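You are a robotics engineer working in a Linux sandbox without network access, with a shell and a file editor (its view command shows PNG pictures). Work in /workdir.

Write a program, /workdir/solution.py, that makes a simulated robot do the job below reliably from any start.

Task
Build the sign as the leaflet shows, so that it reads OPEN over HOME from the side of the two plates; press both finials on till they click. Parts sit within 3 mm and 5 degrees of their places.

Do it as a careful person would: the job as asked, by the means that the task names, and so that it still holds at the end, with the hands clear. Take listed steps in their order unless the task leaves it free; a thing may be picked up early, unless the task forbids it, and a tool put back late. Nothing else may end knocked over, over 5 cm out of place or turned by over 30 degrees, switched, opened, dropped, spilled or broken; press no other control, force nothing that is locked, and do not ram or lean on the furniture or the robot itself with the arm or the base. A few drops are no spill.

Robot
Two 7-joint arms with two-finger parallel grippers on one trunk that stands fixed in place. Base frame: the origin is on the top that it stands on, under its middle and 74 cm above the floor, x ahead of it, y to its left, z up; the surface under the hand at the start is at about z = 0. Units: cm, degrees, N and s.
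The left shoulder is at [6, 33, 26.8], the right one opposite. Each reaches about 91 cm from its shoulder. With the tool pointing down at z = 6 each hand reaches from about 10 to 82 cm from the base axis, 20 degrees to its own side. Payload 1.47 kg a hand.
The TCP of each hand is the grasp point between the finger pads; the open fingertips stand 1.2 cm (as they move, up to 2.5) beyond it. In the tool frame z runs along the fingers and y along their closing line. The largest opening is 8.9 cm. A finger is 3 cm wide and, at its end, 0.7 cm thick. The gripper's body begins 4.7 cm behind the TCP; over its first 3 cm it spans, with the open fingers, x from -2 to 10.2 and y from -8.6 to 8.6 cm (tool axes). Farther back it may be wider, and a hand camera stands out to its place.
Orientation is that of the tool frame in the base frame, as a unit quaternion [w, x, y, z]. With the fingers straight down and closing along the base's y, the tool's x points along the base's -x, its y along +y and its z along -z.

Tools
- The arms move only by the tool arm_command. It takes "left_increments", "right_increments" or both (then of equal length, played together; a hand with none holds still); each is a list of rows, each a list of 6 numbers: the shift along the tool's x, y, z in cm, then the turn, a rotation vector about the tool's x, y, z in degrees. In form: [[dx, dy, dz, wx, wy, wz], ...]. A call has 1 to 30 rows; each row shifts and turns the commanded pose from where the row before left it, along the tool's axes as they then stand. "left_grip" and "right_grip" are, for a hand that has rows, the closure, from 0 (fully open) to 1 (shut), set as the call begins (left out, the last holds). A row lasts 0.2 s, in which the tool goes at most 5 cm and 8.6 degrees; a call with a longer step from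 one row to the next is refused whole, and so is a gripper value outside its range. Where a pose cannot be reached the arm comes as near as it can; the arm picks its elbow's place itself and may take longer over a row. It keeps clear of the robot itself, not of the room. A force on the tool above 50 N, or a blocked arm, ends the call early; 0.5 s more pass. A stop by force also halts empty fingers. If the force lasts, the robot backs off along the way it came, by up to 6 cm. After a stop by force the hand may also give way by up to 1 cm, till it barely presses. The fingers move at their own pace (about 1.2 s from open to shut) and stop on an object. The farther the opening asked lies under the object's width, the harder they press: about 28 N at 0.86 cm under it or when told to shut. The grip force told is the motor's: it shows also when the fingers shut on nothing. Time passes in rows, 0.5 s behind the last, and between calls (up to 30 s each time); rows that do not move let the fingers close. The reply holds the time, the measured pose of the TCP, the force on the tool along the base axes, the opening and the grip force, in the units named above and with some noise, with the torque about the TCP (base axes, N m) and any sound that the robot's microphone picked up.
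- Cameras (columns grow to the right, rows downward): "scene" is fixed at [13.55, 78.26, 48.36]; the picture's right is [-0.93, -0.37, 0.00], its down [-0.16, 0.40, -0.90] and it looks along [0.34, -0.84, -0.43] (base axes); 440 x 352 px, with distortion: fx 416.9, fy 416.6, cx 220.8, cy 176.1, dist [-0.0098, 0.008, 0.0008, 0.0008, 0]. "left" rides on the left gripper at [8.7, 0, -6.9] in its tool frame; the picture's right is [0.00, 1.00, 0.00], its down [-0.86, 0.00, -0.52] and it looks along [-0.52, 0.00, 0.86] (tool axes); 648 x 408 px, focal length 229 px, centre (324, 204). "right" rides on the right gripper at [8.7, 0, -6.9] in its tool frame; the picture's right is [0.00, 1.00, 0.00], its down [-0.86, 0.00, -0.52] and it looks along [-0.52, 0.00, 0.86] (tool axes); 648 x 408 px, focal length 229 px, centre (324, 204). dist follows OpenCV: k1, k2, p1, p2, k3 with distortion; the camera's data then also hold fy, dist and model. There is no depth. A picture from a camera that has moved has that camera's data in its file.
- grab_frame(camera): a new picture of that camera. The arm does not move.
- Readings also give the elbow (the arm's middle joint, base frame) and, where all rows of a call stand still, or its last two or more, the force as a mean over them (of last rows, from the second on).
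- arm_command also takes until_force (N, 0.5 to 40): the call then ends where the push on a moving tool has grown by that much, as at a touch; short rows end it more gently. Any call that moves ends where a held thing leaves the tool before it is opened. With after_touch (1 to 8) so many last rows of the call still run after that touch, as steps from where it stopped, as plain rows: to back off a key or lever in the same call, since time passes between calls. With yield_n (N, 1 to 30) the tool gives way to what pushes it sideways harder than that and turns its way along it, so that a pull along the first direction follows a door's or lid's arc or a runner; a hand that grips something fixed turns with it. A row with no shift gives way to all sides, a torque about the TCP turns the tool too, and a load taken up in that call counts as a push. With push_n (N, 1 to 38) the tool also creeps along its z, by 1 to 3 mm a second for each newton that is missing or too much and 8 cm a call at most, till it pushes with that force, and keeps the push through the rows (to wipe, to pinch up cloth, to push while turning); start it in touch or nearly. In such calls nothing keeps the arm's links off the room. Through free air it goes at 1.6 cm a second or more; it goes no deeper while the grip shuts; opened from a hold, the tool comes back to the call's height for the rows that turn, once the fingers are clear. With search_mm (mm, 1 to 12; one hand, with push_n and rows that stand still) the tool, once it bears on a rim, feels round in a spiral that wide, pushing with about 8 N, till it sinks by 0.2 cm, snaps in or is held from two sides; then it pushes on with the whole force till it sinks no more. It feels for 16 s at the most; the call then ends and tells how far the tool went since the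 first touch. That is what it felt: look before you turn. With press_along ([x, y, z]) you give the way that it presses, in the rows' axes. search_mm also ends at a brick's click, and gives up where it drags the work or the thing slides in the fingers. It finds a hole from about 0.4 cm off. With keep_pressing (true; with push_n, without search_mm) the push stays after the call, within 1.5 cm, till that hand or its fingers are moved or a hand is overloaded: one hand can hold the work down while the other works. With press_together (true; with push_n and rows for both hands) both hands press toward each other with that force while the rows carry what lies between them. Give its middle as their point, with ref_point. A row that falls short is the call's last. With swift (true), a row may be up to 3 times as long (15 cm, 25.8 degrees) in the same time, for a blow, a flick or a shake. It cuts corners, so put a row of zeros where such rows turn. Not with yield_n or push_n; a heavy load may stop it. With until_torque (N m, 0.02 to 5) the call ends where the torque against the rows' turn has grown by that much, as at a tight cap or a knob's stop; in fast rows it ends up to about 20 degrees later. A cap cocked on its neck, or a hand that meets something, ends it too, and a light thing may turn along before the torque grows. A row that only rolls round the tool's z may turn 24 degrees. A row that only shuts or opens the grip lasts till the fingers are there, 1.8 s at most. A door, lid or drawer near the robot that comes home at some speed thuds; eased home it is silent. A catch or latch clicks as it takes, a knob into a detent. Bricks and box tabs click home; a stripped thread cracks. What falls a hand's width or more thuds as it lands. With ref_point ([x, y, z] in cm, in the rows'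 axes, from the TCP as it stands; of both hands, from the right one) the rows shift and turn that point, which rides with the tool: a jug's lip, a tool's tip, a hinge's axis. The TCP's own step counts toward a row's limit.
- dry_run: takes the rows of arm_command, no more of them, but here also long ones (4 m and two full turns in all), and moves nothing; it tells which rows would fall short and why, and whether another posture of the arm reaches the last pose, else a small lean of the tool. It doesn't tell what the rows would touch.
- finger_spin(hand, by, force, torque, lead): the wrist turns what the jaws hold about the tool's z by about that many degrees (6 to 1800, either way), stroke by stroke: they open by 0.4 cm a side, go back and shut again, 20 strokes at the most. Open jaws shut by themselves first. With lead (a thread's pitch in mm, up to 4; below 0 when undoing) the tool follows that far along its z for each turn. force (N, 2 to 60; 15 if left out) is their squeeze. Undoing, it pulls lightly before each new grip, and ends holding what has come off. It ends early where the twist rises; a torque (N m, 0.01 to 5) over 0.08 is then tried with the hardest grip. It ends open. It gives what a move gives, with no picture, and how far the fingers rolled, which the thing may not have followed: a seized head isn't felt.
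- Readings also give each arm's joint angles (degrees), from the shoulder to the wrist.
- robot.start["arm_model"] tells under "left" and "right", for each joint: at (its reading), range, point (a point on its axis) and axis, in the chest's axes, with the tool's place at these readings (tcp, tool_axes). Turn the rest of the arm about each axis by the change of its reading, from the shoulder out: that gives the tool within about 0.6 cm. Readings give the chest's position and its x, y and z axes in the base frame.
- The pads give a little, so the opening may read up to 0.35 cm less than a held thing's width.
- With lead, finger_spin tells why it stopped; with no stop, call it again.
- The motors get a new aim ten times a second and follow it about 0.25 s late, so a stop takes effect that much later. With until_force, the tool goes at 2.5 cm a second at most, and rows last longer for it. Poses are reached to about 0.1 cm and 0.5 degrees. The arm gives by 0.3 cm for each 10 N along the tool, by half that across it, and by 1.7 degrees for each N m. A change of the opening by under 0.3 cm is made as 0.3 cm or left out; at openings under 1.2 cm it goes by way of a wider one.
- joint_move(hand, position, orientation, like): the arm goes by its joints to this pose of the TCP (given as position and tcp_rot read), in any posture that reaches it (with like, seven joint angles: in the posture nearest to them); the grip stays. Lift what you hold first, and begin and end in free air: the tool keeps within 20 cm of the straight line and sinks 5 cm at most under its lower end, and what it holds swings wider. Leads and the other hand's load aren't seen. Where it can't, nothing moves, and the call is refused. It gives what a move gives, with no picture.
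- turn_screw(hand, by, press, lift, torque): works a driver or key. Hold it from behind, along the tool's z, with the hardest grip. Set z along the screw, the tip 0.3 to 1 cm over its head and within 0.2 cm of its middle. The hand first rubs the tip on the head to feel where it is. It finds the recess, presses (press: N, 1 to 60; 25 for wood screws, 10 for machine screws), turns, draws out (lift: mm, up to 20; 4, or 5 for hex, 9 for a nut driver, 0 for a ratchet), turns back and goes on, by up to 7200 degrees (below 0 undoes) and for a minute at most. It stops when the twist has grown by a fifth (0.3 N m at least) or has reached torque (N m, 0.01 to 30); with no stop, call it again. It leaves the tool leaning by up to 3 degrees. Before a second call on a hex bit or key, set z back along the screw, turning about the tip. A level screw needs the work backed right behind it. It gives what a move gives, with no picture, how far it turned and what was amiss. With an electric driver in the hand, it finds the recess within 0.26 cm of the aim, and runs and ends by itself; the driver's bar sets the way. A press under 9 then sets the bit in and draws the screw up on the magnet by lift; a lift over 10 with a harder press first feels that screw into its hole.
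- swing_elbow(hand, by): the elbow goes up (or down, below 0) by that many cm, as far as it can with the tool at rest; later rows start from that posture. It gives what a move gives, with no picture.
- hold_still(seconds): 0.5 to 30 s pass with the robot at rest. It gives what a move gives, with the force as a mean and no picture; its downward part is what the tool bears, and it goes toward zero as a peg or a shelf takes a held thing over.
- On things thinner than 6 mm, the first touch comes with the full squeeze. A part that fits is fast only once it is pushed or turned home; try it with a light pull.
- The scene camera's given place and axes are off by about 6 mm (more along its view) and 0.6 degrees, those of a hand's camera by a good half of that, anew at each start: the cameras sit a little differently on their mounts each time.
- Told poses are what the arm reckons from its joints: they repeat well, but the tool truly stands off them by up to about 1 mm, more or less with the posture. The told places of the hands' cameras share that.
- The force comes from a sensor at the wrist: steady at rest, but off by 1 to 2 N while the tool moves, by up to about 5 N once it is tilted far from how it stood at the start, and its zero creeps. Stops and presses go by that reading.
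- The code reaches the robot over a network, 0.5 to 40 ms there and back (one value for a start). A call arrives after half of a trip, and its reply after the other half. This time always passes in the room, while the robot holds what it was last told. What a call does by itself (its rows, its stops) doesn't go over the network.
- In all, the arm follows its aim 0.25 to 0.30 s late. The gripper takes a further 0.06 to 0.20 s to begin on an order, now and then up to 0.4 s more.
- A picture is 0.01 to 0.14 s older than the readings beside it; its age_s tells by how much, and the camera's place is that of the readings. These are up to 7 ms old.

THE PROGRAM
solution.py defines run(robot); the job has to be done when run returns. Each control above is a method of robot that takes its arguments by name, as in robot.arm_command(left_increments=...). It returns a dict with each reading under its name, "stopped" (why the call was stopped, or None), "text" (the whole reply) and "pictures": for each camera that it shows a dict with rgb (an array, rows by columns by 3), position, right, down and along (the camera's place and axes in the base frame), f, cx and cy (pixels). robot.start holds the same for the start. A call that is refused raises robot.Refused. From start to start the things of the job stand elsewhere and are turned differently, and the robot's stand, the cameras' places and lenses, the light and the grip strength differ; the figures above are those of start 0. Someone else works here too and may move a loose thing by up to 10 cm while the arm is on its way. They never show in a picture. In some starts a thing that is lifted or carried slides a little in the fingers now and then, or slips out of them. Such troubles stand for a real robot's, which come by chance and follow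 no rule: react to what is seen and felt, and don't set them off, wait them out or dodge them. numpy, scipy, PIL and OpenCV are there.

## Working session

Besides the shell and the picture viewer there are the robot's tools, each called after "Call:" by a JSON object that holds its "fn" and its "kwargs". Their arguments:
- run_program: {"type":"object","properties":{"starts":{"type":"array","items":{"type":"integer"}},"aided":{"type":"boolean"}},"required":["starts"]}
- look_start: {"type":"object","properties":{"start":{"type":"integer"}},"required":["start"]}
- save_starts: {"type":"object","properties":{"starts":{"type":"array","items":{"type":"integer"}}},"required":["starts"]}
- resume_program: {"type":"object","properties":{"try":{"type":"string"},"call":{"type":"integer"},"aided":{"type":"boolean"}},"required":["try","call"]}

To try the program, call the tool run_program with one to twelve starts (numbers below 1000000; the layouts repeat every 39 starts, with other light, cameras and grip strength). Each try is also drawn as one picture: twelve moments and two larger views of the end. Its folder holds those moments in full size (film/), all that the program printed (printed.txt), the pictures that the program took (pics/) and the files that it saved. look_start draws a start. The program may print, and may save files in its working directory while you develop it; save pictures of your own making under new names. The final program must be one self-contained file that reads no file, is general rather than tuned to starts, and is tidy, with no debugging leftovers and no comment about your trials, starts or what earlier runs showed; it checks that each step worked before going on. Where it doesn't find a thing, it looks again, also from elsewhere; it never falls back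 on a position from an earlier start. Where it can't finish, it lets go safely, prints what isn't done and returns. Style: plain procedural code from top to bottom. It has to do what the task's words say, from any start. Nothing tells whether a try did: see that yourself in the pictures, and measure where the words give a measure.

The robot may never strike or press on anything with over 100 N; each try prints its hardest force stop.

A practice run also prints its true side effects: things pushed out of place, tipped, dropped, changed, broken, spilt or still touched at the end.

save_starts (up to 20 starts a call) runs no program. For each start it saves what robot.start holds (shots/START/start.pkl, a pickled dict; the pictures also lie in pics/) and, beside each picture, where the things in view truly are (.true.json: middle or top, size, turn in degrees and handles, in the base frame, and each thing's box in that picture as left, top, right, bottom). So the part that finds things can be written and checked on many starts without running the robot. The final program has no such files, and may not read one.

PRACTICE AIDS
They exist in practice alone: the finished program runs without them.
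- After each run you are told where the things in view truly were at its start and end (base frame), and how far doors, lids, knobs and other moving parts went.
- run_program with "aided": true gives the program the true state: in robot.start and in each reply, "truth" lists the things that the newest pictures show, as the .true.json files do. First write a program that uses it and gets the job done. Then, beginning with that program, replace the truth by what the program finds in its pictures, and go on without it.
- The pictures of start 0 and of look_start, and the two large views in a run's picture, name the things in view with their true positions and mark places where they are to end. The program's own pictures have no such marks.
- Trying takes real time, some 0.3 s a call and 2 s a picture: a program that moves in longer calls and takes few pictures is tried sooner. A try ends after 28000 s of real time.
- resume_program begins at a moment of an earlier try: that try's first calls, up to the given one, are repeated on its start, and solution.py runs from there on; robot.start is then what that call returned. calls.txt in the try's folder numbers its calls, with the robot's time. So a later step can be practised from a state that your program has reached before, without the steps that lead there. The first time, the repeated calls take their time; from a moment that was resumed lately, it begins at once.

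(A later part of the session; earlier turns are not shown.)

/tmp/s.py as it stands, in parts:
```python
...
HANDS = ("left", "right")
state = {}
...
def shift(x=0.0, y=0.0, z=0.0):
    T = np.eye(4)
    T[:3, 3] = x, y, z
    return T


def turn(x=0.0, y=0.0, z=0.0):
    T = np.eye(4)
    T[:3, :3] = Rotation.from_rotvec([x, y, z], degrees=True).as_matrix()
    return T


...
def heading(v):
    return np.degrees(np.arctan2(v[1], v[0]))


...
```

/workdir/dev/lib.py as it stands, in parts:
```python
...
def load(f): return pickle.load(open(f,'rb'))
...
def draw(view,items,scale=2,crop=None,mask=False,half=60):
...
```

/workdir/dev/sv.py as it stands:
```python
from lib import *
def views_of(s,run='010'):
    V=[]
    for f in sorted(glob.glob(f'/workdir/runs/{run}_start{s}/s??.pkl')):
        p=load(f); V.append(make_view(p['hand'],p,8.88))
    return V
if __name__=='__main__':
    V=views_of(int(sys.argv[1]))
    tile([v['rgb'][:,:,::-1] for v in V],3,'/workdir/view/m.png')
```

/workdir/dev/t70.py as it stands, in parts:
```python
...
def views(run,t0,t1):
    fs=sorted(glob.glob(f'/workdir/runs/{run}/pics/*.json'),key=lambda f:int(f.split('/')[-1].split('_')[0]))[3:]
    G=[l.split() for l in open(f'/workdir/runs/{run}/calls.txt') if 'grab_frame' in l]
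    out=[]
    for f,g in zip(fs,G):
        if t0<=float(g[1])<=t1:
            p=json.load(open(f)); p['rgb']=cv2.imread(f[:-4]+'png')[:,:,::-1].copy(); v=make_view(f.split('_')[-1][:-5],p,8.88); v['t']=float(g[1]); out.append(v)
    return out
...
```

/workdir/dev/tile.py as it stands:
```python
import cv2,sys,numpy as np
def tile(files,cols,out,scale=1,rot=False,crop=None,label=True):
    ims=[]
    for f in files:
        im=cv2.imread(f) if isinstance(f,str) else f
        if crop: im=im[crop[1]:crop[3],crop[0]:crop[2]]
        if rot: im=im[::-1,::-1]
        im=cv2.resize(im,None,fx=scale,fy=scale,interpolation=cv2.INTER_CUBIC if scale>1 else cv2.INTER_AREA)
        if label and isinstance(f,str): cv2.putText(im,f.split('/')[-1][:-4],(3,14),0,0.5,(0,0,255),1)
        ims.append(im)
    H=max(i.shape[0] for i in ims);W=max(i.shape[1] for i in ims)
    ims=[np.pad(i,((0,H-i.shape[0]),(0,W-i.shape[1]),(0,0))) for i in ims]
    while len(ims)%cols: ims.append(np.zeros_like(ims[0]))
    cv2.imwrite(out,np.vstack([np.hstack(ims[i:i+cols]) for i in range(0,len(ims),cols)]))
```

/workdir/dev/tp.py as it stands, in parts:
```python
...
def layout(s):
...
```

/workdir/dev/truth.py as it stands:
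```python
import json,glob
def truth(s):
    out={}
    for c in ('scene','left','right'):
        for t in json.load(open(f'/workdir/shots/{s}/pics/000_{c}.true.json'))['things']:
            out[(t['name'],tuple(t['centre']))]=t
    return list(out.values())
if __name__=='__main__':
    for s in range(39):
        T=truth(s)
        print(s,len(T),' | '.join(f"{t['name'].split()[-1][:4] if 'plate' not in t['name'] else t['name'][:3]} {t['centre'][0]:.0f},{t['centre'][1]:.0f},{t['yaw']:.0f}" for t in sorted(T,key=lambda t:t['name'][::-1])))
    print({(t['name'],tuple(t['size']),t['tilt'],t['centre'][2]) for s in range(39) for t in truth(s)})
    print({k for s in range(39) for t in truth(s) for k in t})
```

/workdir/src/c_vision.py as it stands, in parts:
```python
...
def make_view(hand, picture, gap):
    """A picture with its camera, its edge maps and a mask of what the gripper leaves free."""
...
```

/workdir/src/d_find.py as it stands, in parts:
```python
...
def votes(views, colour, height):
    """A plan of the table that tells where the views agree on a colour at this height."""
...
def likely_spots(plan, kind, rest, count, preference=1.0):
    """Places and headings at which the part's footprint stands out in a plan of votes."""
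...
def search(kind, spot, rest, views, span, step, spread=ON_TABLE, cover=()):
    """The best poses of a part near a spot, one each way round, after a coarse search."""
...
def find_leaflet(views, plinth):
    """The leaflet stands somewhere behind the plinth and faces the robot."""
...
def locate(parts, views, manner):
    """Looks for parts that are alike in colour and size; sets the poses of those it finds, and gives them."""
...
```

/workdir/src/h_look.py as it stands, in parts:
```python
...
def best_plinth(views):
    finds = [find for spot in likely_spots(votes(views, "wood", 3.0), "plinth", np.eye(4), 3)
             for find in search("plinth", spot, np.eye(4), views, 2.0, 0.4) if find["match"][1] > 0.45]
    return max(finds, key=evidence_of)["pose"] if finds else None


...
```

```bash
cd /workdir && export OMP_NUM_THREADS=1 OPENBLAS_NUM_THREADS=1 && head -20 dev/tp.py; cat > dev/t81.py <<'E'
from t70 import *
def snap(run,call):
    g=sorted(glob.glob(f'/workdir/runs/{run}/snap/look*.pkl'))
    g=[f for f in g if int(f[-8:-4])<=call]
    return load(g[-1])
for run,call,kind,t0,t1 in (
 ('046_start20',153,'E',245,261),('046_start20',190,'E',245,377),
 ('046_start20',550,'N',1253,1341),('046_start20',584,'N',1253,1422),
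 ('046_start24',288,'M',593,619),('046_start24',379,'M',860,927),('046_start19',353,'P',600,735)):
    state.update(snap(run,call))
    V=views(run,t0,t1); t=time.time()
    f=[p for p in state['parts'] if p['kind']==kind and (p['pose'] is None or p['traces'])][:1]
    for p in f: p['pose']=None
    got=locate(f,V,2); print(run,kind,len(V),len(f),[(p['pose'][:3,3].round(1),p['pose'][:3,2].round(1),round(p['excess']+.33,2)) for p in got],round(time.time()-t,1),flush=True)
E
cd dev && python3 t81.py
```

```text
from lib import *
from truth import truth
from sv import views_of
def lying(c,yaw,back,tilt=90):
    return shift(*c)@turn(z=yaw)@turn(y=-tilt)@shift(z=-back)@turn(z=180)
def pose_of(t,letter=None):
    n=t['name'];c=t['centre'];flat=shift(c[0],c[1],0)@turn(z=t['yaw'])
    if n=='sign plinth': return 'plinth',flat
    if n=='letter rail': return 'rail',flat
    if n=='day plate': return 'day',flat
    if n=='time plate': return 'time',flat
    if n=='sign post': return 'post',lying(c,t['yaw'],6.5)
    if n=='ball finial': return 'finial',lying([c[0],c[1],1.32],t['yaw'],1.7,85)
    if n=='sign leaflet': return 'leaflet',flat@shift(y=-9.65)
    if n=='block letter': return letter,flat
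def layout(s):
    s%=39
    lists=[json.load(open(f'/workdir/shots/{s}/pics/000_{c}.true.json'))['things'] for c in ('scene','left','right')]
    lists+=[load(f) for f in glob.glob(f'/workdir/runs/010_start{s}/truth*.pkl')]
    L=[[t for t in l if t['name']=='block letter'] for l in lists]
046_start20 E 4 1 [(array([ 40.4, -36.6,  13. ]), array([-0., -0.,  1.]), 0.68)] 57.5
046_start20 E 18 1 [(array([ 40.4, -36.6,  13. ]), array([-0., -0.,  1.]), 0.67)] 82.3
046_start20 N 7 1 [(array([ 41.3, -43.1,  13. ]), array([-0.,  0.,  1.]), 0.63)] 84.2
046_start20 N 20 1 [(array([ 41.3, -43.1,  13. ]), array([-0.,  0.,  1.]), 0.66)] 88.2
046_start24 M 4 1 [(array([37.3, -3.5,  3. ]), array([-0.,  0.,  1.]), 0.68)] 54.6
046_start24 M 12 1 [(array([37.2, -3.5,  3.1]), array([-0.,  0.,  1.]), 0.57)] 64.6
046_start19 P 17 1 [(array([ 32.6, -20.6,   4. ]), array([ 0.1,  1. , -0. ]), 0.8)] 47.2
```

```bash
cd /workdir && cat src/*.py > solution.py && python3 - <<'E'
import ast,re
s=open('/workdir/solution.py').read()
t=ast.parse(s)
names=[n.name for n in t.body if isinstance(n,ast.FunctionDef)]
for n in t.body:
    if isinstance(n,ast.Assign):
        for x in ast.walk(n.targets[0]):
            if isinstance(x,ast.Name): names.append(x.id)
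    if isinstance(n,(ast.Import,ast.ImportFrom)): names+=[a.asname or a.name for a in n.names]
print('unused',[n for n in names if len(re.findall(r'\b'+n+r'\b',s))<2])
print('dups',[n for n in set(names) if names.count(n)>1])
print('long',[i+1 for i,l in enumerate(s.split('\n')) if len(l)>120], 'lines',s.count('\n'))
print([l for l in s.split('\n') if 'print(' in l or 'open(' in l or 'truth' in l])
E
md5sum solution.py; rm -rf src_bak13; cp -r src src_bak13
```

```text
unused []
dups []
long [] lines 2310
['    print("Not done: " + ", ".join(each["kind"] for each in undone) if undone else "The sign is built.")']
27aebbc5409487f158477738d03c1c21  solution.py
```

Call:
{"fn": "run_program", "kwargs": {"starts": [120,121,122,123,124,125,126,127,128,129]}}

```text
start 120: the program ran to its end; ended at 1072 s after 564 calls; force stops 0; side effects: none; picture: runs/047_start120/film.png
truly, at the start (base frame, cm): sign plinth middle [31.7, 1.1, 1.5], turned -89.0 degrees; letter rail middle [16.4, -3.8, 1.1], turned 105.0 degrees; block letter middle [14.0, 24.2, 3.4], turned 106.0 degrees; block letter middle [20.8, 20.7, 3.4], turned -82.0 degrees; block letter middle [47.9, 40.7, 3.4], turned 109.0 degrees; block letter middle [44.4, 12.8, 3.4], turned -19.0 degrees; block letter middle [26.4, 27.0, 3.4], turned -57.0 degrees; block letter middle [46.7, 28.9, 3.4], turned 167.0 degrees; block letter middle [24.2, 41.0, 3.4], turned 23.0 degrees; block letter middle [40.4, 34.6, 3.4], turned 100.0 degrees; sign post middle [31.8, -28.2, 0.9], turned 78.0 degrees; sign post middle [40.0, -26.7, 0.9], turned 82.0 degrees; day plate middle [52.1, -31.7, 1.8], turned -143.0 degrees; time plate middle [45.2, 0.9, 1.8], turned 126.0 degrees; ball finial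 middle [47.0, -22.6, 1.3], turned -178.0 degrees; ball finial middle [21.4, -24.2, 1.3], turned -34.0 degrees
truly, at the end (base frame, cm): sign plinth middle [31.7, 1.1, 1.5], turned -89.0 degrees; letter rail middle [33.3, 1.1, 11.9], turned 91.0 degrees; block letter middle [33.2, 10.4, 4.8], turned 91.0 degrees; block letter middle [33.1, 10.4, 14.8], turned 91.0 degrees; block letter middle [33.4, -2.0, 4.8], turned 91.0 degrees; block letter middle [33.4, -8.2, 4.8], turned -89.0 degrees; block letter middle [33.3, 4.2, 4.8], turned 91.0 degrees; block letter middle [33.2, 4.2, 14.8], turned -89.0 degrees; block letter middle [33.4, -2.0, 14.8], turned -89.0 degrees; block letter middle [33.4, -8.2, 14.8], turned -89.0 degrees; sign post middle [33.5, -13.9, 7.9], turned -179.0 degrees; sign post middle [33.1, 16.1, 7.9], turned 1.0 degrees; day plate middle [28.1, 5.5, 3.2], turned -89.0 degrees; time plate middle [28.2, -6.0, 3.2], turned -90.0 degrees; ball finial middle [33.1, 16.1, 14.8], turned 76.0 degrees; ball finial middle [33.5, -13.9, 14.8], turned -15.0 degrees
The sign is built.

start 121: the program ran to its end; ended at 869 s after 493 calls; force stops 0; side effects: none; picture: runs/047_start121/film.png
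truly, at the start (base frame, cm): sign plinth middle [39.1, -2.0, 1.5], turned -89.0 degrees; letter rail middle [13.3, -7.6, 1.1], turned 93.0 degrees; block letter middle [50.4, -7.4, 3.4], turned 175.0 degrees; block letter middle [30.8, 34.1, 3.4], turned 42.0 degrees; block letter middle [22.8, 5.1, 3.4], turned -48.0 degrees; block letter middle [14.5, 15.0, 3.4], turned -113.0 degrees; block letter middle [51.0, 8.8, 3.4], turned -91.0 degrees; block letter middle [31.6, 20.2, 3.4], turned 41.0 degrees; block letter middle [20.6, 35.7, 3.4], turned -139.0 degrees; block letter middle [27.5, -11.2, 3.4], turned -16.0 degrees; sign post middle [39.3, -32.8, 0.9], turned 92.0 degrees; sign post middle [50.1, -34.1, 0.9], turned 104.0 degrees; day plate middle [34.0, -34.8, 1.8], turned 86.0 degrees; time plate middle [26.5, -28.7, 1.8], turned 64.0 degrees; ball finial middle [49.3, -14.7, 1.3], turned 122.0 degrees; ball finial middle [62.4, -37.6, 1.3], turned 122.0 degrees
truly, at the end (base frame, cm): sign plinth middle [39.1, -2.0, 1.5], turned -89.0 degrees; letter rail middle [40.7, -2.0, 11.9], turned -89.0 degrees; block letter middle [40.6, 7.4, 4.8], turned 90.0 degrees; block letter middle [40.6, 7.3, 14.8], turned -90.0 degrees; block letter middle [40.7, -5.0, 4.8], turned 90.0 degrees; block letter middle [40.8, -11.3, 4.8], turned -89.0 degrees; block letter middle [40.7, 1.2, 4.8], turned -89.0 degrees; block letter middle [40.7, 1.1, 14.8], turned -90.0 degrees; block letter middle [40.7, -5.1, 14.8], turned -90.0 degrees; block letter middle [40.8, -11.3, 14.8], turned -89.0 degrees; sign post middle [40.5, 13.0, 7.9], turned 1.0 degrees; sign post middle [40.8, -16.9, 7.9], turned 91.0 degrees; day plate middle [35.4, 2.5, 3.2], turned 91.0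 degrees; time plate middle [35.6, -9.0, 3.2], turned 90.0 degrees; ball finial middle [40.8, -16.9, 14.8], turned -57.0 degrees; ball finial middle [40.5, 13.0, 14.8], turned -179.0 degrees
The sign is built.

start 122: the program ran to its end; ended at 22 s after 9 calls; force stops 0; side effects: none; picture: runs/047_start122/film.png
truly, at the start (base frame, cm): sign plinth middle [33.7, -2.2, 1.5], turned -94.0 degrees; letter rail middle [46.3, -10.2, 1.1], turned -92.0 degrees; block letter middle [44.5, 13.9, 3.4], turned -102.0 degrees; block letter middle [54.8, 31.1, 3.4], turned -66.0 degrees; block letter middle [39.1, 22.4, 3.4], turned 142.0 degrees; block letter middle [20.2, 18.5, 3.4], turned -105.0 degrees; block letter middle [7.7, 5.1, 3.4], turned 113.0 degrees; block letter middle [18.1, 5.3, 3.4], turned -176.0 degrees; block letter middle [34.1, 32.8, 3.4], turned 105.0 degrees; block letter middle [20.4, 27.2, 3.4], turned 18.0 degrees; sign post middle [26.8, -33.9, 0.9], turned 99.0 degrees; sign post middle [33.0, -33.7, 0.9], turned 86.0 degrees; day plate middle [8.9, -18.9, 1.8], turned 85.0 degrees; time plate middle [21.5, -9.5, 1.8], turned -44.0 degrees; ball finial middle [47.2, -38.9, 1.3], turned -18.0 degrees; ball finial middle [49.2, -32.8, 1.3], turned -135.0 degrees
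truly, at the end (base frame, cm): sign plinth middle [33.7, -2.2, 1.5], turned -94.0 degrees; letter rail middle [46.3, -10.2, 1.1], turned -92.0 degrees; block letter middle [44.5, 13.9, 3.4], turned -102.0 degrees; block letter middle [54.8, 31.1, 3.4], turned -66.0 degrees; block letter middle [39.1, 22.4, 3.4], turned 142.0 degrees; block letter middle [20.2, 18.5, 3.4], turned -105.0 degrees; block letter middle [7.7, 5.1, 3.4], turned 113.0 degrees; block letter middle [18.1, 5.3, 3.4], turned -176.0 degrees; block letter middle [34.1, 32.8, 3.4], turned 105.0 degrees; block letter middle [20.4, 27.2, 3.4], turned 18.0 degrees; sign post middle [26.8, -33.9, 0.9], turned 99.0 degrees; sign post middle [33.0, -33.7, 0.9], turned 86.0 degrees; day plate middle [8.9, -18.9, 1.8], turned 85.0 degrees; time plate middle [21.5, -9.5, 1.8], turned -44.0 degrees; ball finial middle [47.2, -38.9, 1.3], turned -18.0 degrees; ball finial middle [49.2, -32.8, 1.3], turned -135.0 degrees
Not done: H, O, M, E, post, post, rail, finial, finial, O, P, E, N, day, time

start 123: the program ran to its end; ended at 973 s after 538 calls; force stops 0; side effects: none; picture: runs/047_start123/film.png
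truly, at the start (base frame, cm): sign plinth middle [38.0, -11.3, 1.5], turned -94.0 degrees; letter rail middle [26.6, -13.0, 1.1], turned -90.0 degrees; block letter middle [24.0, 8.2, 3.4], turned -159.0 degrees; block letter middle [50.4, 28.7, 3.4], turned -145.0 degrees; block letter middle [27.3, 23.6, 3.4], turned 32.0 degrees; block letter middle [49.7, -2.3, 3.4], turned -170.0 degrees; block letter middle [52.3, -12.4, 3.4], turned -96.0 degrees; block letter middle [59.0, 12.9, 3.4], turned 44.0 degrees; block letter middle [13.0, -7.6, 3.4], turned 65.0 degrees; block letter middle [17.4, 18.9, 3.4], turned 146.0 degrees; sign post middle [27.5, -42.7, 0.9], turned 53.0 degrees; sign post middle [46.7, -39.5, 0.9], turned 64.0 degrees; day plate middle [19.7, -15.4, 1.8], turned -95.0 degrees; time plate middle [14.1, -16.2, 1.8], turned -120.0 degrees; ball finial middle [53.7, -48.6, 1.3], turned 77.0 degrees; ball finial middle [51.6, -24.2, 1.3], turned -142.0 degrees
truly, at the end (base frame, cm): sign plinth middle [38.0, -11.3, 1.5], turned -94.0 degrees; letter rail middle [39.6, -11.5, 11.9], turned -94.0 degrees; block letter middle [40.3, -2.2, 4.8], turned -94.0 degrees; block letter middle [40.3, -2.3, 14.8], turned -94.0 degrees; block letter middle [39.4, -14.6, 4.8], turned 86.0 degrees; block letter middle [39.0, -20.7, 4.8], turned -94.0 degrees; block letter middle [39.8, -8.3, 4.8], turned -94.0 degrees; block letter middle [39.8, -8.4, 14.8], turned -94.0 degrees; block letter middle [39.4, -14.6, 14.8], turned -94.0 degrees; block letter middle [39.0, -20.7, 14.8], turned -94.0 degrees; sign post middle [38.6, -26.4, 7.9], turned 86.0 degrees; sign post middle [40.6, 3.5, 7.9], turned -4.0 degrees; day plate middle [34.7, -6.6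, 3.2], turned -94.0 degrees; time plate middle [33.9, -18.1, 3.2], turned -94.0 degrees; ball finial middle [40.6, 3.5, 14.8], turned 148.0 degrees; ball finial middle [38.6, -26.4, 14.8], turned -50.0 degrees
The sign is built.

start 124: the program ran to its end; ended at 989 s after 560 calls; force stops 0; side effects: none; picture: runs/047_start124/film.png
truly, at the start (base frame, cm): sign plinth middle [39.9, -11.1, 1.5], turned -92.0 degrees; letter rail middle [21.3, -9.1, 1.1], turned -90.0 degrees; block letter middle [29.9, 17.2, 3.4], turned 0.0 degrees; block letter middle [38.5, 19.1, 3.4], turned -32.0 degrees; block letter middle [27.1, 11.0, 3.4], turned 139.0 degrees; block letter middle [51.3, 11.3, 3.4], turned -92.0 degrees; block letter middle [26.6, 26.5, 3.4], turned 75.0 degrees; block letter middle [46.7, 21.7, 3.4], turned -71.0 degrees; block letter middle [67.3, 15.2, 3.4], turned -160.0 degrees; block letter middle [8.4, 7.7, 3.4], turned 101.0 degrees; sign post middle [40.0, -38.5, 0.9], turned 90.0 degrees; sign post middle [47.3, -38.3, 0.9], turned 79.0 degrees; day plate middle [34.4, -37.0, 1.8], turned 96.0 degrees; time plate middle [19.1, -40.3, 1.8], turned -169.0 degrees; ball finial middle [57.1, -37.4, 1.3], turned -112.0 degrees; ball finial middle [50.6, -21.6, 1.3], turned 106.0 degrees
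truly, at the end (base frame, cm): sign plinth middle [39.9, -11.1, 1.5], turned -92.0 degrees; letter rail middle [41.5, -11.2, 11.9], turned 88.0 degrees; block letter middle [41.7, -1.8, 4.8], turned -91.0 degrees; block letter middle [41.7, -1.8, 14.8], turned 88.0 degrees; block letter middle [41.4, -14.2, 4.8], turned 88.0 degrees; block letter middle [41.2, -20.4, 4.8], turned -92.0 degrees; block letter middle [41.6, -8.1, 4.8], turned -92.0 degrees; block letter middle [41.6, -8.0, 14.8], turned -92.0 degrees; block letter middle [41.4, -14.3, 14.8], turned -92.0 degrees; block letter middle [41.2, -20.5, 14.8], turned -92.0 degrees; sign post middle [41.0, -26.1, 7.9], turned 88.0 degrees; sign post middle [41.9, 3.9, 7.9], turned -1.0 degrees; day plate middle [36.4, -6.5, 3.2], turned -92.0 degrees; time plate middle [36.0, -17.9, 3.2], turned -92.0 degrees; ball finial middle [41.0, -26.1, 14.8], turned -32.0 degrees; ball finial middle [41.9, 3.9, 14.8], turned 66.0 degrees
The sign is built.

start 125: the program ran to its end; ended at 927 s after 565 calls; force stops 0; side effects: none; picture: runs/047_start125/film.png
truly, at the start (base frame, cm): sign plinth middle [43.8, 0.2, 1.5], turned -100.0 degrees; letter rail middle [23.7, -1.2, 1.1], turned -91.0 degrees; block letter middle [19.6, 35.1, 3.4], turned -74.0 degrees; block letter middle [19.7, 47.9, 3.4], turned -127.0 degrees; block letter middle [34.2, 24.2, 3.4], turned 130.0 degrees; block letter middle [7.8, 23.9, 3.4], turned -74.0 degrees; block letter middle [24.2, 28.3, 3.4], turned -12.0 degrees; block letter middle [35.9, 38.5, 3.4], turned -116.0 degrees; block letter middle [45.9, 29.5, 3.4], turned 8.0 degrees; block letter middle [45.9, 38.0, 3.4], turned -62.0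 degrees; sign post middle [41.8, -28.3, 0.9], turned 97.0 degrees; sign post middle [50.9, -28.1, 0.9], turned 85.0 degrees; day plate middle [30.2, -29.9, 1.8], turned -96.0 degrees; time plate middle [10.7, -16.7, 1.8], turned 170.0 degrees; ball finial middle [65.0, -33.0, 1.3], turned -126.0 degrees; ball finial middle [24.4, -21.8, 1.3], turned -128.0 degrees
truly, at the end (base frame, cm): sign plinth middle [43.8, 0.2, 1.5], turned -100.0 degrees; letter rail middle [45.4, -0.1, 11.9], turned -100.0 degrees; block letter middle [47.0, 9.1, 4.8], turned 80.0 degrees; block letter middle [47.1, 9.0, 14.8], turned 80.0 degrees; block letter middle [44.8, -3.2, 4.8], turned -100.0 degrees; block letter middle [44.9, -3.1, 14.8], turned -100.0 degrees; block letter middle [45.9, 3.0, 4.8], turned 80.0 degrees; block letter middle [46.0, 2.9, 14.8], turned -100.0 degrees; block letter middle [43.7, -9.3, 4.8], turned -100.0 degrees; block letter middle [43.8, -9.2, 14.8], turned -100.0 degrees; sign post middle [42.7, -14.9, 7.9], turned -11.0 degrees; sign post middle [48.0, 14.6, 7.9], turned -10.0 degrees; day plate middle [41.0, 5.2, 3.2], turned -100.0 degrees; time plate middle [39.0, -6.1, 3.2], turned -100.0 degrees; ball finial middle [42.7, -14.9, 14.8], turned -41.0 degrees; ball finial middle [48.0, 14.6, 14.8], turned 5.0 degrees
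The sign is built.

start 126: the program ran to its end; ended at 918 s after 513 calls; force stops 0; side effects: none; picture: runs/047_start126/film.png
truly, at the start (base frame, cm): sign plinth middle [38.8, -3.2, 1.5], turned -92.0 degrees; letter rail middle [16.7, 5.9, 1.1], turned 71.0 degrees; block letter middle [37.8, 19.5, 3.4], turned 141.0 degrees; block letter middle [40.6, 36.6, 3.4], turned 52.0 degrees; block letter middle [59.9, 26.2, 3.4], turned 39.0 degrees; block letter middle [38.1, 28.2, 3.4], turned -152.0 degrees; block letter middle [48.8, 22.7, 3.4], turned 70.0 degrees; block letter middle [45.1, 29.8, 3.4], turned -6.0 degrees; block letter middle [31.9, 26.8, 3.4], turned 12.0 degrees; block letter middle [51.2, -1.2, 3.4], turned -85.0 degrees; sign post middle [34.5, -30.8, 0.9], turned 91.0 degrees; sign post middle [44.5, -31.0, 0.9], turned 119.0 degrees; day plate middle [24.1, -21.9, 1.8], turned -176.0 degrees; time plate middle [17.1, -27.6, 1.8], turned 150.0 degrees; ball finial middle [61.4, -32.7, 1.3], turned -156.0 degrees; ball finial middle [55.8, -33.1, 1.3], turned -18.0 degrees
truly, at the end (base frame, cm): sign plinth middle [38.8, -3.2, 1.5], turned -92.0 degrees; letter rail middle [40.4, -3.3, 11.9], turned -92.0 degrees; block letter middle [40.7, 6.1, 4.8], turned -92.0 degrees; block letter middle [40.7, 6.0, 14.8], turned 88.0 degrees; block letter middle [40.3, -6.4, 4.8], turned 88.0 degrees; block letter middle [40.3, -6.4, 14.8], turned -92.0 degrees; block letter middle [40.5, -0.1, 4.8], turned 88.0 degrees; block letter middle [40.4, -0.2, 14.8], turned -91.0 degrees; block letter middle [40.1, -12.6, 4.8], turned -92.0 degrees; block letter middle [40.1, -12.6, 14.8], turned -92.0 degrees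; sign post middle [39.9, -18.3, 7.9], turned 88.0 degrees; sign post middle [40.9, 11.7, 7.9], turned -1.0 degrees; day plate middle [35.3, 1.4, 3.2], turned -92.0 degrees; time plate middle [35.0, -10.1, 3.2], turned -92.0 degrees; ball finial middle [39.9, -18.3, 14.8], turned -46.0 degrees; ball finial middle [40.9, 11.7, 14.8], turned 150.0 degrees
The sign is built.

start 127: the program ran to its end; ended at 914 s after 532 calls; force stops 0; side effects: none; picture: runs/047_start127/film.png
truly, at the start (base frame, cm): sign plinth middle [39.3, -10.8, 1.5], turned -86.0 degrees; letter rail middle [27.9, -8.1, 1.1], turned -90.0 degrees; block letter middle [51.1, -14.7, 3.4], turned 15.0 degrees; block letter middle [5.7, 18.8, 3.4], turned -126.0 degrees; block letter middle [28.5, 14.2, 3.4], turned 62.0 degrees; block letter middle [11.9, -2.3, 3.4], turned -4.0 degrees; block letter middle [50.5, 8.8, 3.4], turned -80.0 degrees; block letter middle [33.5, 32.2, 3.4], turned 43.0 degrees; block letter middle [62.9, 22.3, 3.4], turned 123.0 degrees; block letter middle [37.0, 17.3, 3.4], turned -40.0 degrees; sign post middle [39.6, -38.0, 0.9], turned 77.0 degrees; sign post middle [48.9, -39.2, 0.9], turned 70.0 degrees; day plate middle [22.2, -33.8, 1.8], turned 143.0 degrees; time plate middle [21.6, -11.4, 1.8], turned 46.0 degrees; ball finial middle [59.4, -35.6, 1.3], turned -138.0 degrees; ball finial middle [65.8, -38.4, 1.3], turned -39.0 degrees
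truly, at the end (base frame, cm): sign plinth middle [39.3, -10.8, 1.5], turned -86.0 degrees; letter rail middle [40.9, -10.7, 11.9], turned 94.0 degrees; block letter middle [40.2, -1.4, 4.8], turned -86.0 degrees; block letter middle [40.2, -1.5, 14.8], turned -86.0 degrees; block letter middle [41.1, -13.8, 4.8], turned -86.0 degrees; block letter middle [41.1, -13.8, 14.8], turned -86.0 degrees; block letter middle [40.7, -7.6, 4.8], turned 94.0 degrees; block letter middle [40.6, -7.7, 14.8], turned -86.0 degrees; block letter middle [41.5, -20.0, 4.8], turned -86.0 degrees; block letter middle [41.6, -20.1, 14.8], turned -86.0 degrees; sign post middle [39.8, 4.2, 7.9], turned 4.0 degrees; sign post middle [41.9, -25.7, 7.9], turned 94.0 degrees; day plate middle [35.3, -6.6, 3.2], turned -86.0 degrees; time plate middle [36.2, -18.1, 3.2], turned 94.0 degrees; ball finial middle [41.9, -25.7, 14.8], turned -11.0 degrees; ball finial middle [39.8, 4.2, 14.8], turned 155.0 degrees
The sign is built.

start 128: the program ran to its end; ended at 1038 s after 578 calls; force stops 0; side effects: none; picture: runs/047_start128/film.png
truly, at the start (base frame, cm): sign plinth middle [39.0, -13.0, 1.5], turned -90.0 degrees; letter rail middle [24.2, -17.7, 1.1], turned -94.0 degrees; block letter middle [15.6, 18.5, 3.4], turned 104.0 degrees; block letter middle [51.0, 20.3, 3.4], turned -148.0 degrees; block letter middle [33.2, 11.6, 3.4], turned -171.0 degrees; block letter middle [49.7, 3.8, 3.4], turned 164.0 degrees; block letter middle [39.1, 12.3, 3.4], turned -112.0 degrees; block letter middle [28.6, 25.5, 3.4], turned 124.0 degrees; block letter middle [47.9, 10.6, 3.4], turned -82.0 degrees; block letter middle [43.4, 19.5, 3.4], turned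 57.0 degrees; sign post middle [40.4, -40.6, 0.9], turned 97.0 degrees; sign post middle [45.4, -43.9, 0.9], turned 90.0 degrees; day plate middle [52.3, -41.6, 1.8], turned 69.0 degrees; time plate middle [32.2, -36.9, 1.8], turned 45.0 degrees; ball finial middle [49.6, -20.3, 1.3], turned 60.0 degrees; ball finial middle [21.8, -39.4, 1.3], turned 65.0 degrees
truly, at the end (base frame, cm): sign plinth middle [39.0, -13.0, 1.5], turned -90.0 degrees; letter rail middle [40.6, -13.1, 11.9], turned -90.0 degrees; block letter middle [40.6, -3.7, 4.8], turned -90.0 degrees; block letter middle [40.6, -9.9, 4.8], turned 90.0 degrees; block letter middle [40.6, -16.1, 4.8], turned 90.0 degrees; block letter middle [40.6, -16.2, 14.8], turned -90.0 degrees; block letter middle [40.5, -3.8, 14.8], turned 91.0 degrees; block letter middle [40.6, -10.0, 14.8], turned -90.0 degrees; block letter middle [40.6, -22.3, 4.8], turned -90.0 degrees; block letter middle [40.6, -22.4, 14.8], turned -89.0 degrees; sign post middle [40.6, 2.0, 7.9], turned 0.0 degrees; sign post middle [40.6, -28.0, 7.9], turned 180.0 degrees; day plate middle [35.4, -8.5, 3.2], turned 90.0 degrees; time plate middle [35.4, -20.0, 3.2], turned 90.0 degrees; ball finial middle [40.6, 2.0, 14.8], turned -135.0 degrees; ball finial middle [40.6, -28.0, 14.8], turned -16.0 degrees
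The sign is built.

start 129: the program ran to its end; ended at 1036 s after 553 calls; force stops 0; side effects: none; picture: runs/047_start129/film.png
truly, at the start (base frame, cm): sign plinth middle [37.0, -3.2, 1.5], turned -89.0 degrees; letter rail middle [26.2, -5.0, 1.1], turned -90.0 degrees; block letter middle [47.0, 27.7, 3.4], turned -150.0 degrees; block letter middle [25.9, 20.8, 3.4], turned 176.0 degrees; block letter middle [41.0, 28.2, 3.4], turned -74.0 degrees; block letter middle [38.1, 21.2, 3.4], turned -102.0 degrees; block letter middle [18.9, 25.7, 3.4], turned 65.0 degrees; block letter middle [31.9, 28.6, 3.4], turned 56.0 degrees; block letter middle [48.0, 8.0, 3.4], turned -104.0 degrees; block letter middle [15.3, 19.1, 3.4], turned 138.0 degrees; sign post middle [50.8, -26.1, 0.9], turned 102.0 degrees; sign post middle [46.1, -29.9, 0.9], turned 90.0 degrees; day plate middle [18.5, -9.7, 1.8], turned -68.0 degrees; time plate middle [39.6, -29.1, 1.8], turned -180.0 degrees; ball finial middle [20.6, -26.1, 1.3], turned 57.0 degrees; ball finial middle [52.0, -37.5, 1.3], turned -158.0 degrees
truly, at the end (base frame, cm): sign plinth middle [37.0, -3.2, 1.5], turned -89.0 degrees; letter rail middle [38.7, -3.1, 11.9], turned -89.0 degrees; block letter middle [38.5, 6.1, 4.8], turned 91.0 degrees; block letter middle [38.5, -0.1, 4.8], turned 91.0 degrees; block letter middle [38.7, -6.3, 4.8], turned -89.0 degrees; block letter middle [38.8, -12.5, 4.8], turned -89.0 degrees; block letter middle [38.5, 6.2, 14.8], turned 91.0 degrees; block letter middle [38.6, -0.1, 14.8], turned -89.0 degrees; block letter middle [38.7, -6.3, 14.8], turned -89.0 degrees; block letter middle [38.8, -12.4, 14.8], turned -89.0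 degrees; sign post middle [38.4, 11.9, 7.9], turned 1.0 degrees; sign post middle [38.9, -18.2, 7.9], turned 91.0 degrees; day plate middle [33.4, 1.2, 3.2], turned -89.0 degrees; time plate middle [33.6, -10.3, 3.2], turned 91.0 degrees; ball finial middle [38.9, -18.2, 14.8], turned 166.0 degrees; ball finial middle [38.4, 11.9, 14.8], turned 179.0 degrees
The sign is built.
```

```bash
cd /workdir && export OMP_NUM_THREADS=1 OPENBLAS_NUM_THREADS=1 && cat runs/047_start122/calls.txt | cut -c1-150; ls runs/047_start122/pics; python3 - <<'E'
import cv2,glob,numpy as np
fs=sorted(glob.glob('/workdir/runs/047_start122/pics/*.png'))
ims=[cv2.resize(cv2.imread(f),(648,408)) for f in fs if 'scene' not in f]
while len(ims)%2: ims.append(np.zeros_like(ims[0]))
cv2.imwrite('/workdir/view/p.png',np.concatenate([np.concatenate(ims[i:i+2],1) for i in range(0,len(ims),2)],0))
E
```

```text
1 4.4 s joint_move
2 6.0 s arm_command
3 7.6 s joint_move
4 7.6 s grab_frame
5 15.6 s joint_move
6 15.6 s grab_frame
7 19.4 s joint_move
8 22.2 s joint_move
9 22.2 s grab_frame
000_left.json
000_left.png
000_right.json
000_right.png
000_scene.json
000_scene.png
005_right.json
005_right.png
008_right.json
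008_right.png
012_left.json
012_left.png
```

View /workdir/view/p.png

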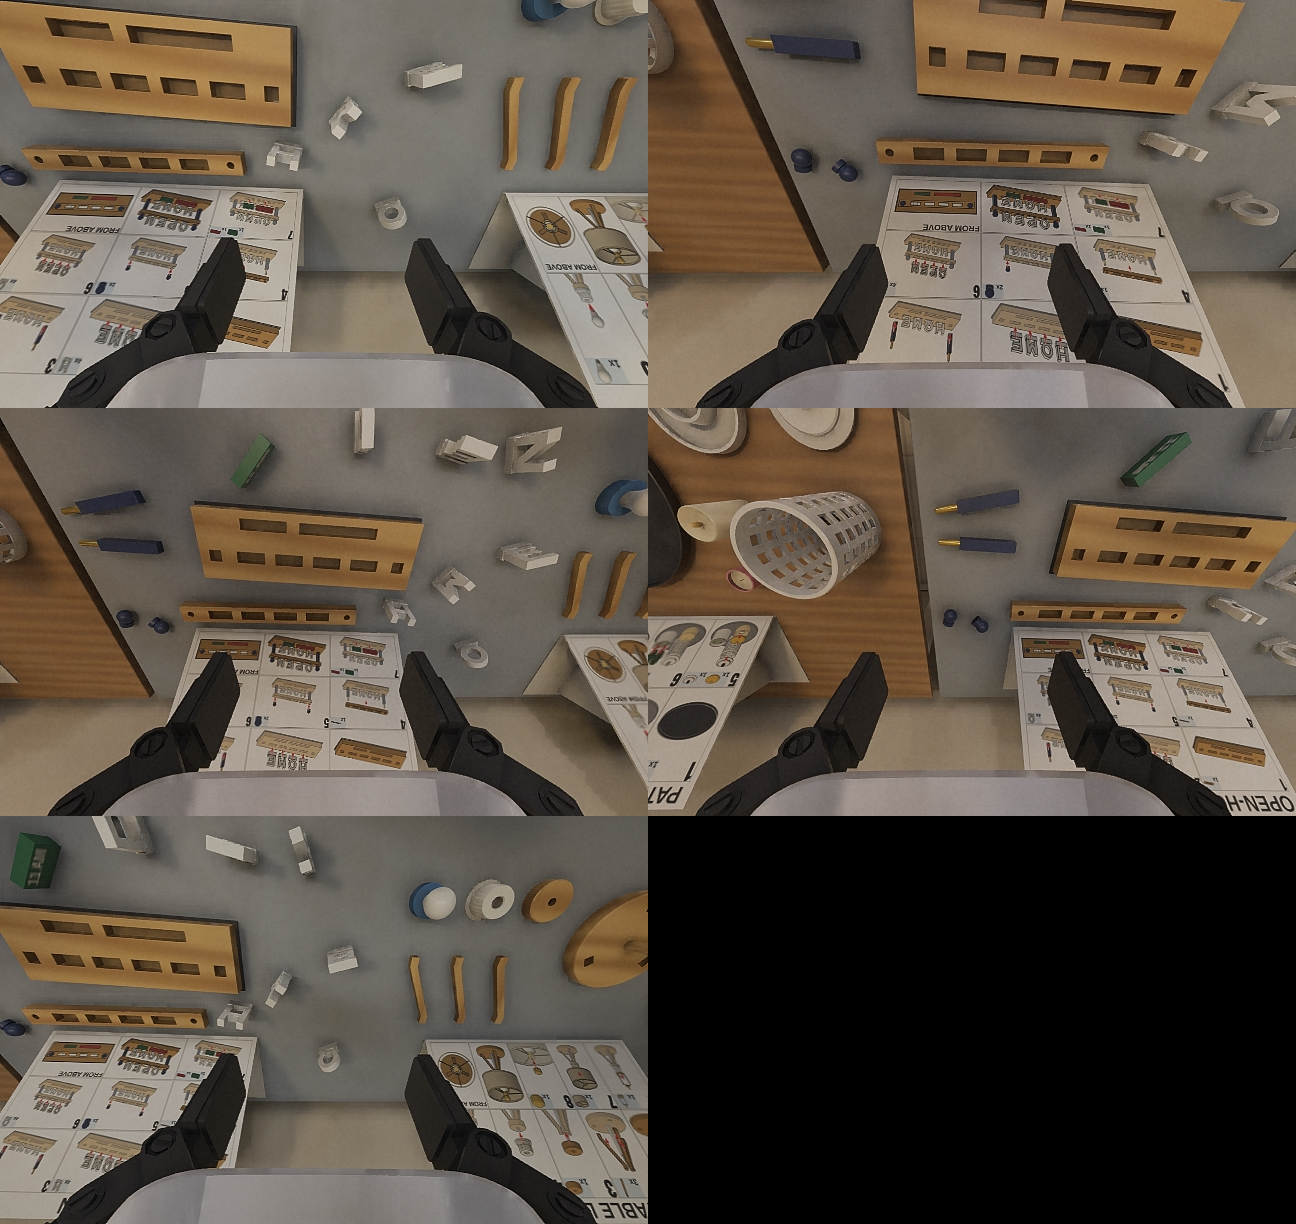

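```bash
cd /workdir && export OMP_NUM_THREADS=1 OPENBLAS_NUM_THREADS=1 && cat dev/lib.py | head -30; cat > dev/t82.py <<'E'
from t70 import *
run='047_start122'
st=load('/workdir/shots/5/start.pkl')
kinds = ["plinth", "rail", "day", "time", "post", "post", "finial", "finial", *"HOMEOPEN"]
state.update(robot=None, reading=st, arm_model=st["arm_model"], chest=np.array(st["chest position"]), leaflet=None, sides=(-44, 46),
             parts=[{"kind": kind, "pose": None, "traces": []} for kind in kinds], seated=[],
             load=None, missed=[], clicks=0, dice=np.random.default_rng(0), aimed=dict.fromkeys(HANDS, np.eye(4)),
             camera_error=dict.fromkeys(HANDS, np.eye(4)), bias=dict.fromkeys(HANDS, np.zeros(3)))
V=[]
for h in HANDS:
    f=f'/workdir/runs/{run}/pics/000_{h}.json'; p=json.load(open(f)); p['rgb']=cv2.imread(f[:-4]+'png')[:,:,::-1].copy(); V.append(make_view(h,p,8.88))
V+=views(run,0,1e9)
ims=[]
for n in (2,3,4,5):
    vs=V[:n]
    spots=likely_spots(votes(vs,'wood',3.0),'plinth',np.eye(4),3)
    for s in spots:
        print(n,s[:3,3],round(heading(s[:3,0])),[(f['pose'][:3,3].round(1),round(heading(f['pose'][:3,0])),round(f['match'][1],2)) for f in search('plinth',s,np.eye(4),vs,2.0,0.4)])
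    p=best_plinth(vs)
    if p is not None:
        l,sh=find_leaflet(vs,p); print('  leaflet',l[:3,3],heading(l[:3,0]),sh)
l,sh=find_leaflet(V,shift(33.7,-2.2)@turn(z=-94))
ims=[draw(v,[('plinth',shift(33.7,-2.2)@turn(z=-94)),('leaflet',l)],1) for v in V[:4]]
cv2.imwrite('/workdir/view/p.png',np.concatenate([np.concatenate(ims[i:i+2],1) for i in range(0,len(ims),2)],0))
print([ (k,p[:3,3].round(1),heading(p[:3,0])) for k,p in layout(5)[0] if k in('leaflet','plinth')])
E
cd dev && python3 t82.py
```

```text
import glob,pickle,sys,json,time
sys.path.insert(0,'/workdir/dev')
for f in sorted(glob.glob('/workdir/src/*.py')): exec(compile(open(f).read(),f,'exec'),globals())
from tile import tile
np.set_printoptions(legacy="1.25",precision=3,suppress=True,linewidth=200)
def load(f): return pickle.load(open(f,'rb'))
def reset(): state['missed']=[]; state['dice']=np.random.default_rng(0); state['sides']=[-44,46]; state['bias']={h:np.zeros(3) for h in HANDS}; state['leaflet']=None; state['camera_error']={h:np.eye(4) for h in HANDS}
reset()
def pview(f,hand):
    p=load(f); return make_view(hand,p,p['read'][hand+'_finger_gap'] if 'read' in p else 8.88)
def draw(view,items,scale=2,crop=None,mask=False,half=60):
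    im=cv2.resize(np.ascontiguousarray(view['rgb'][:,:,::-1]),None,fx=scale,fy=scale,interpolation=cv2.INTER_CUBIC)
    if mask: im[cv2.resize(view['free'],None,fx=scale,fy=scale,interpolation=0)==0,2]=120
    for kind,T in items:
        P,D=outline(kind,apply(inv(T),camera_of(view)[:3,3])); px,d=project(view,apply(T,P))
        for u in px[(d>3)&(abs(px).max(1)<2000)]: cv2.circle(im,tuple(np.int32(np.round((u+.5)*scale-.5))),0 if scale<3 else 1,(0,0,255) if kind!='day' else (0,255,255),-1)
    if crop is not None:
        c=np.int32(project(view,np.array(crop))[0]*scale); im=np.pad(im,((600,600),(600,600),(0,0))); c=np.clip(c,0,[648*scale,408*scale])+600; h=half*scale
        im=im[c[1]-h:c[1]+h,c[0]-h:c[0]+h]
    return im
class Fake:
    class Refused(Exception): pass
    def __init__(s,n): s.start=load(f'/workdir/shots/{n}/start.pkl'); s.r=dict(s.start); s.n=0; s.t=0; s.r['truth']=[]
    def joint_move(s,hand,position,orientation,like):
        s.r=dict(s.r); s.t+=1+abs(np.array(like)-s.r[hand+'_joint angles']).max()/45; s.r[hand+'_joint angles']=like; s.r[hand+'_position']=position; s.r[hand+'_tcp_rot']=orientation; s.n+=1; return s.r
    def grab_frame(s,camera): return s.start
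2 [34. -2.  0.] 87 [(array([33.6, -1.5, -0. ]), -94, 0.39), (array([34.9, -2.1,  0. ]), 86, 0.21)]
2 [ 51.5 -47.    0. ] 0 [(array([ 53.5, -44.6,  -0. ]), 180, 0.24), (array([ 53.5, -47.6,  -0. ]), 0, 0.1)]
2 [34.5 10.   0. ] 90 [(array([34.4,  9.2,  0. ]), -94, 0.18), (array([35.7, 10.3,  0. ]), 86, 0.14)]
3 [34. -2.  0.] 87 [(array([34.1, -2.8, -0. ]), -94, 0.42), (array([34. , -2.1, -0. ]), 87, 0.24)]
3 [ 51. -46.   0.] 0 [(array([ 52.3, -44.6,   0. ]), -179, 0.17), (array([ 50.9, -44.5,   0. ]), 0, 0.09)]
3 [ 33.5 -14.    0. ] 90 [(array([ 33.2, -13.7,   0. ]), -92, 0.22), (array([ 34.4, -13.7,  -0. ]), 86, 0.15)]
4 [34. -3.  0.] 87 [(array([34., -3., -0.]), -94, 0.42), (array([34. , -2.1, -0. ]), 86, 0.25)]
4 [34.  9.  0.] 90 [(array([34.9,  9.2, -0. ]), -94, 0.23), (array([34.7,  7. , -0. ]), 85, 0.17)]
4 [ 33.5 -15.    0. ] 90 [(array([ 33.3, -13.7,  -0. ]), -93, 0.22), (array([ 34.4, -13.7,  -0. ]), 85, 0.15)]
5 [33.5 -2.5  0. ] 87 [(array([34. , -2.9, -0. ]), -94, 0.35), (array([33.9, -2.1,  0. ]), 87, 0.24)]
5 [34.   9.5  0. ] 90 [(array([34.4,  9.2,  0. ]), -93, 0.17), (array([34.8,  7.4,  0. ]), 85, 0.16)]
5 [ 33.5 -14.5   0. ] 90 [(array([ 33.2, -13.7,  -0. ]), -93, 0.2), (array([ 33.3, -12.6,  -0. ]), 87, 0.15)]
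[('plinth', array([33.7, -2.2,  0. ]), -94.0)]
```

Call:
{"fn": "save_starts", "kwargs": {"starts": [122,200,201,202,203,204,205,206,207,208,209,210,211,212,213,214,215,216,217,218]}}

```text
shots/122: start.pkl, pics/000_scene.true.json, pics/000_right.true.json, pics/000_left.true.json
shots/200: start.pkl, pics/000_scene.true.json, pics/000_right.true.json, pics/000_left.true.json
shots/201: start.pkl, pics/000_scene.true.json, pics/000_right.true.json, pics/000_left.true.json
shots/202: start.pkl, pics/000_scene.true.json, pics/000_right.true.json, pics/000_left.true.json
shots/203: start.pkl, pics/000_scene.true.json, pics/000_right.true.json, pics/000_left.true.json
shots/204: start.pkl, pics/000_scene.true.json, pics/000_right.true.json, pics/000_left.true.json
shots/205: start.pkl, pics/000_scene.true.json, pics/000_right.true.json, pics/000_left.true.json
shots/206: start.pkl, pics/000_scene.true.json, pics/000_right.true.json, pics/000_left.true.json
shots/207: start.pkl, pics/000_scene.true.json, pics/000_right.true.json, pics/000_left.true.json
shots/208: start.pkl, pics/000_scene.true.json, pics/000_right.true.json, pics/000_left.true.json
shots/209: start.pkl, pics/000_scene.true.json, pics/000_right.true.json, pics/000_left.true.json
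shots/210: start.pkl, pics/000_scene.true.json, pics/000_right.true.json, pics/000_left.true.json
shots/211: start.pkl, pics/000_scene.true.json, pics/000_right.true.json, pics/000_left.true.json
shots/212: start.pkl, pics/000_scene.true.json, pics/000_right.true.json, pics/000_left.true.json
shots/213: start.pkl, pics/000_scene.true.json, pics/000_right.true.json, pics/000_left.true.json
shots/214: start.pkl, pics/000_scene.true.json, pics/000_right.true.json, pics/000_left.true.json
shots/215: start.pkl, pics/000_scene.true.json, pics/000_right.true.json, pics/000_left.true.json
shots/216: start.pkl, pics/000_scene.true.json, pics/000_right.true.json, pics/000_left.true.json
shots/217: start.pkl, pics/000_scene.true.json, pics/000_right.true.json, pics/000_left.true.json
shots/218: start.pkl, pics/000_scene.true.json, pics/000_right.true.json, pics/000_left.true.json
```

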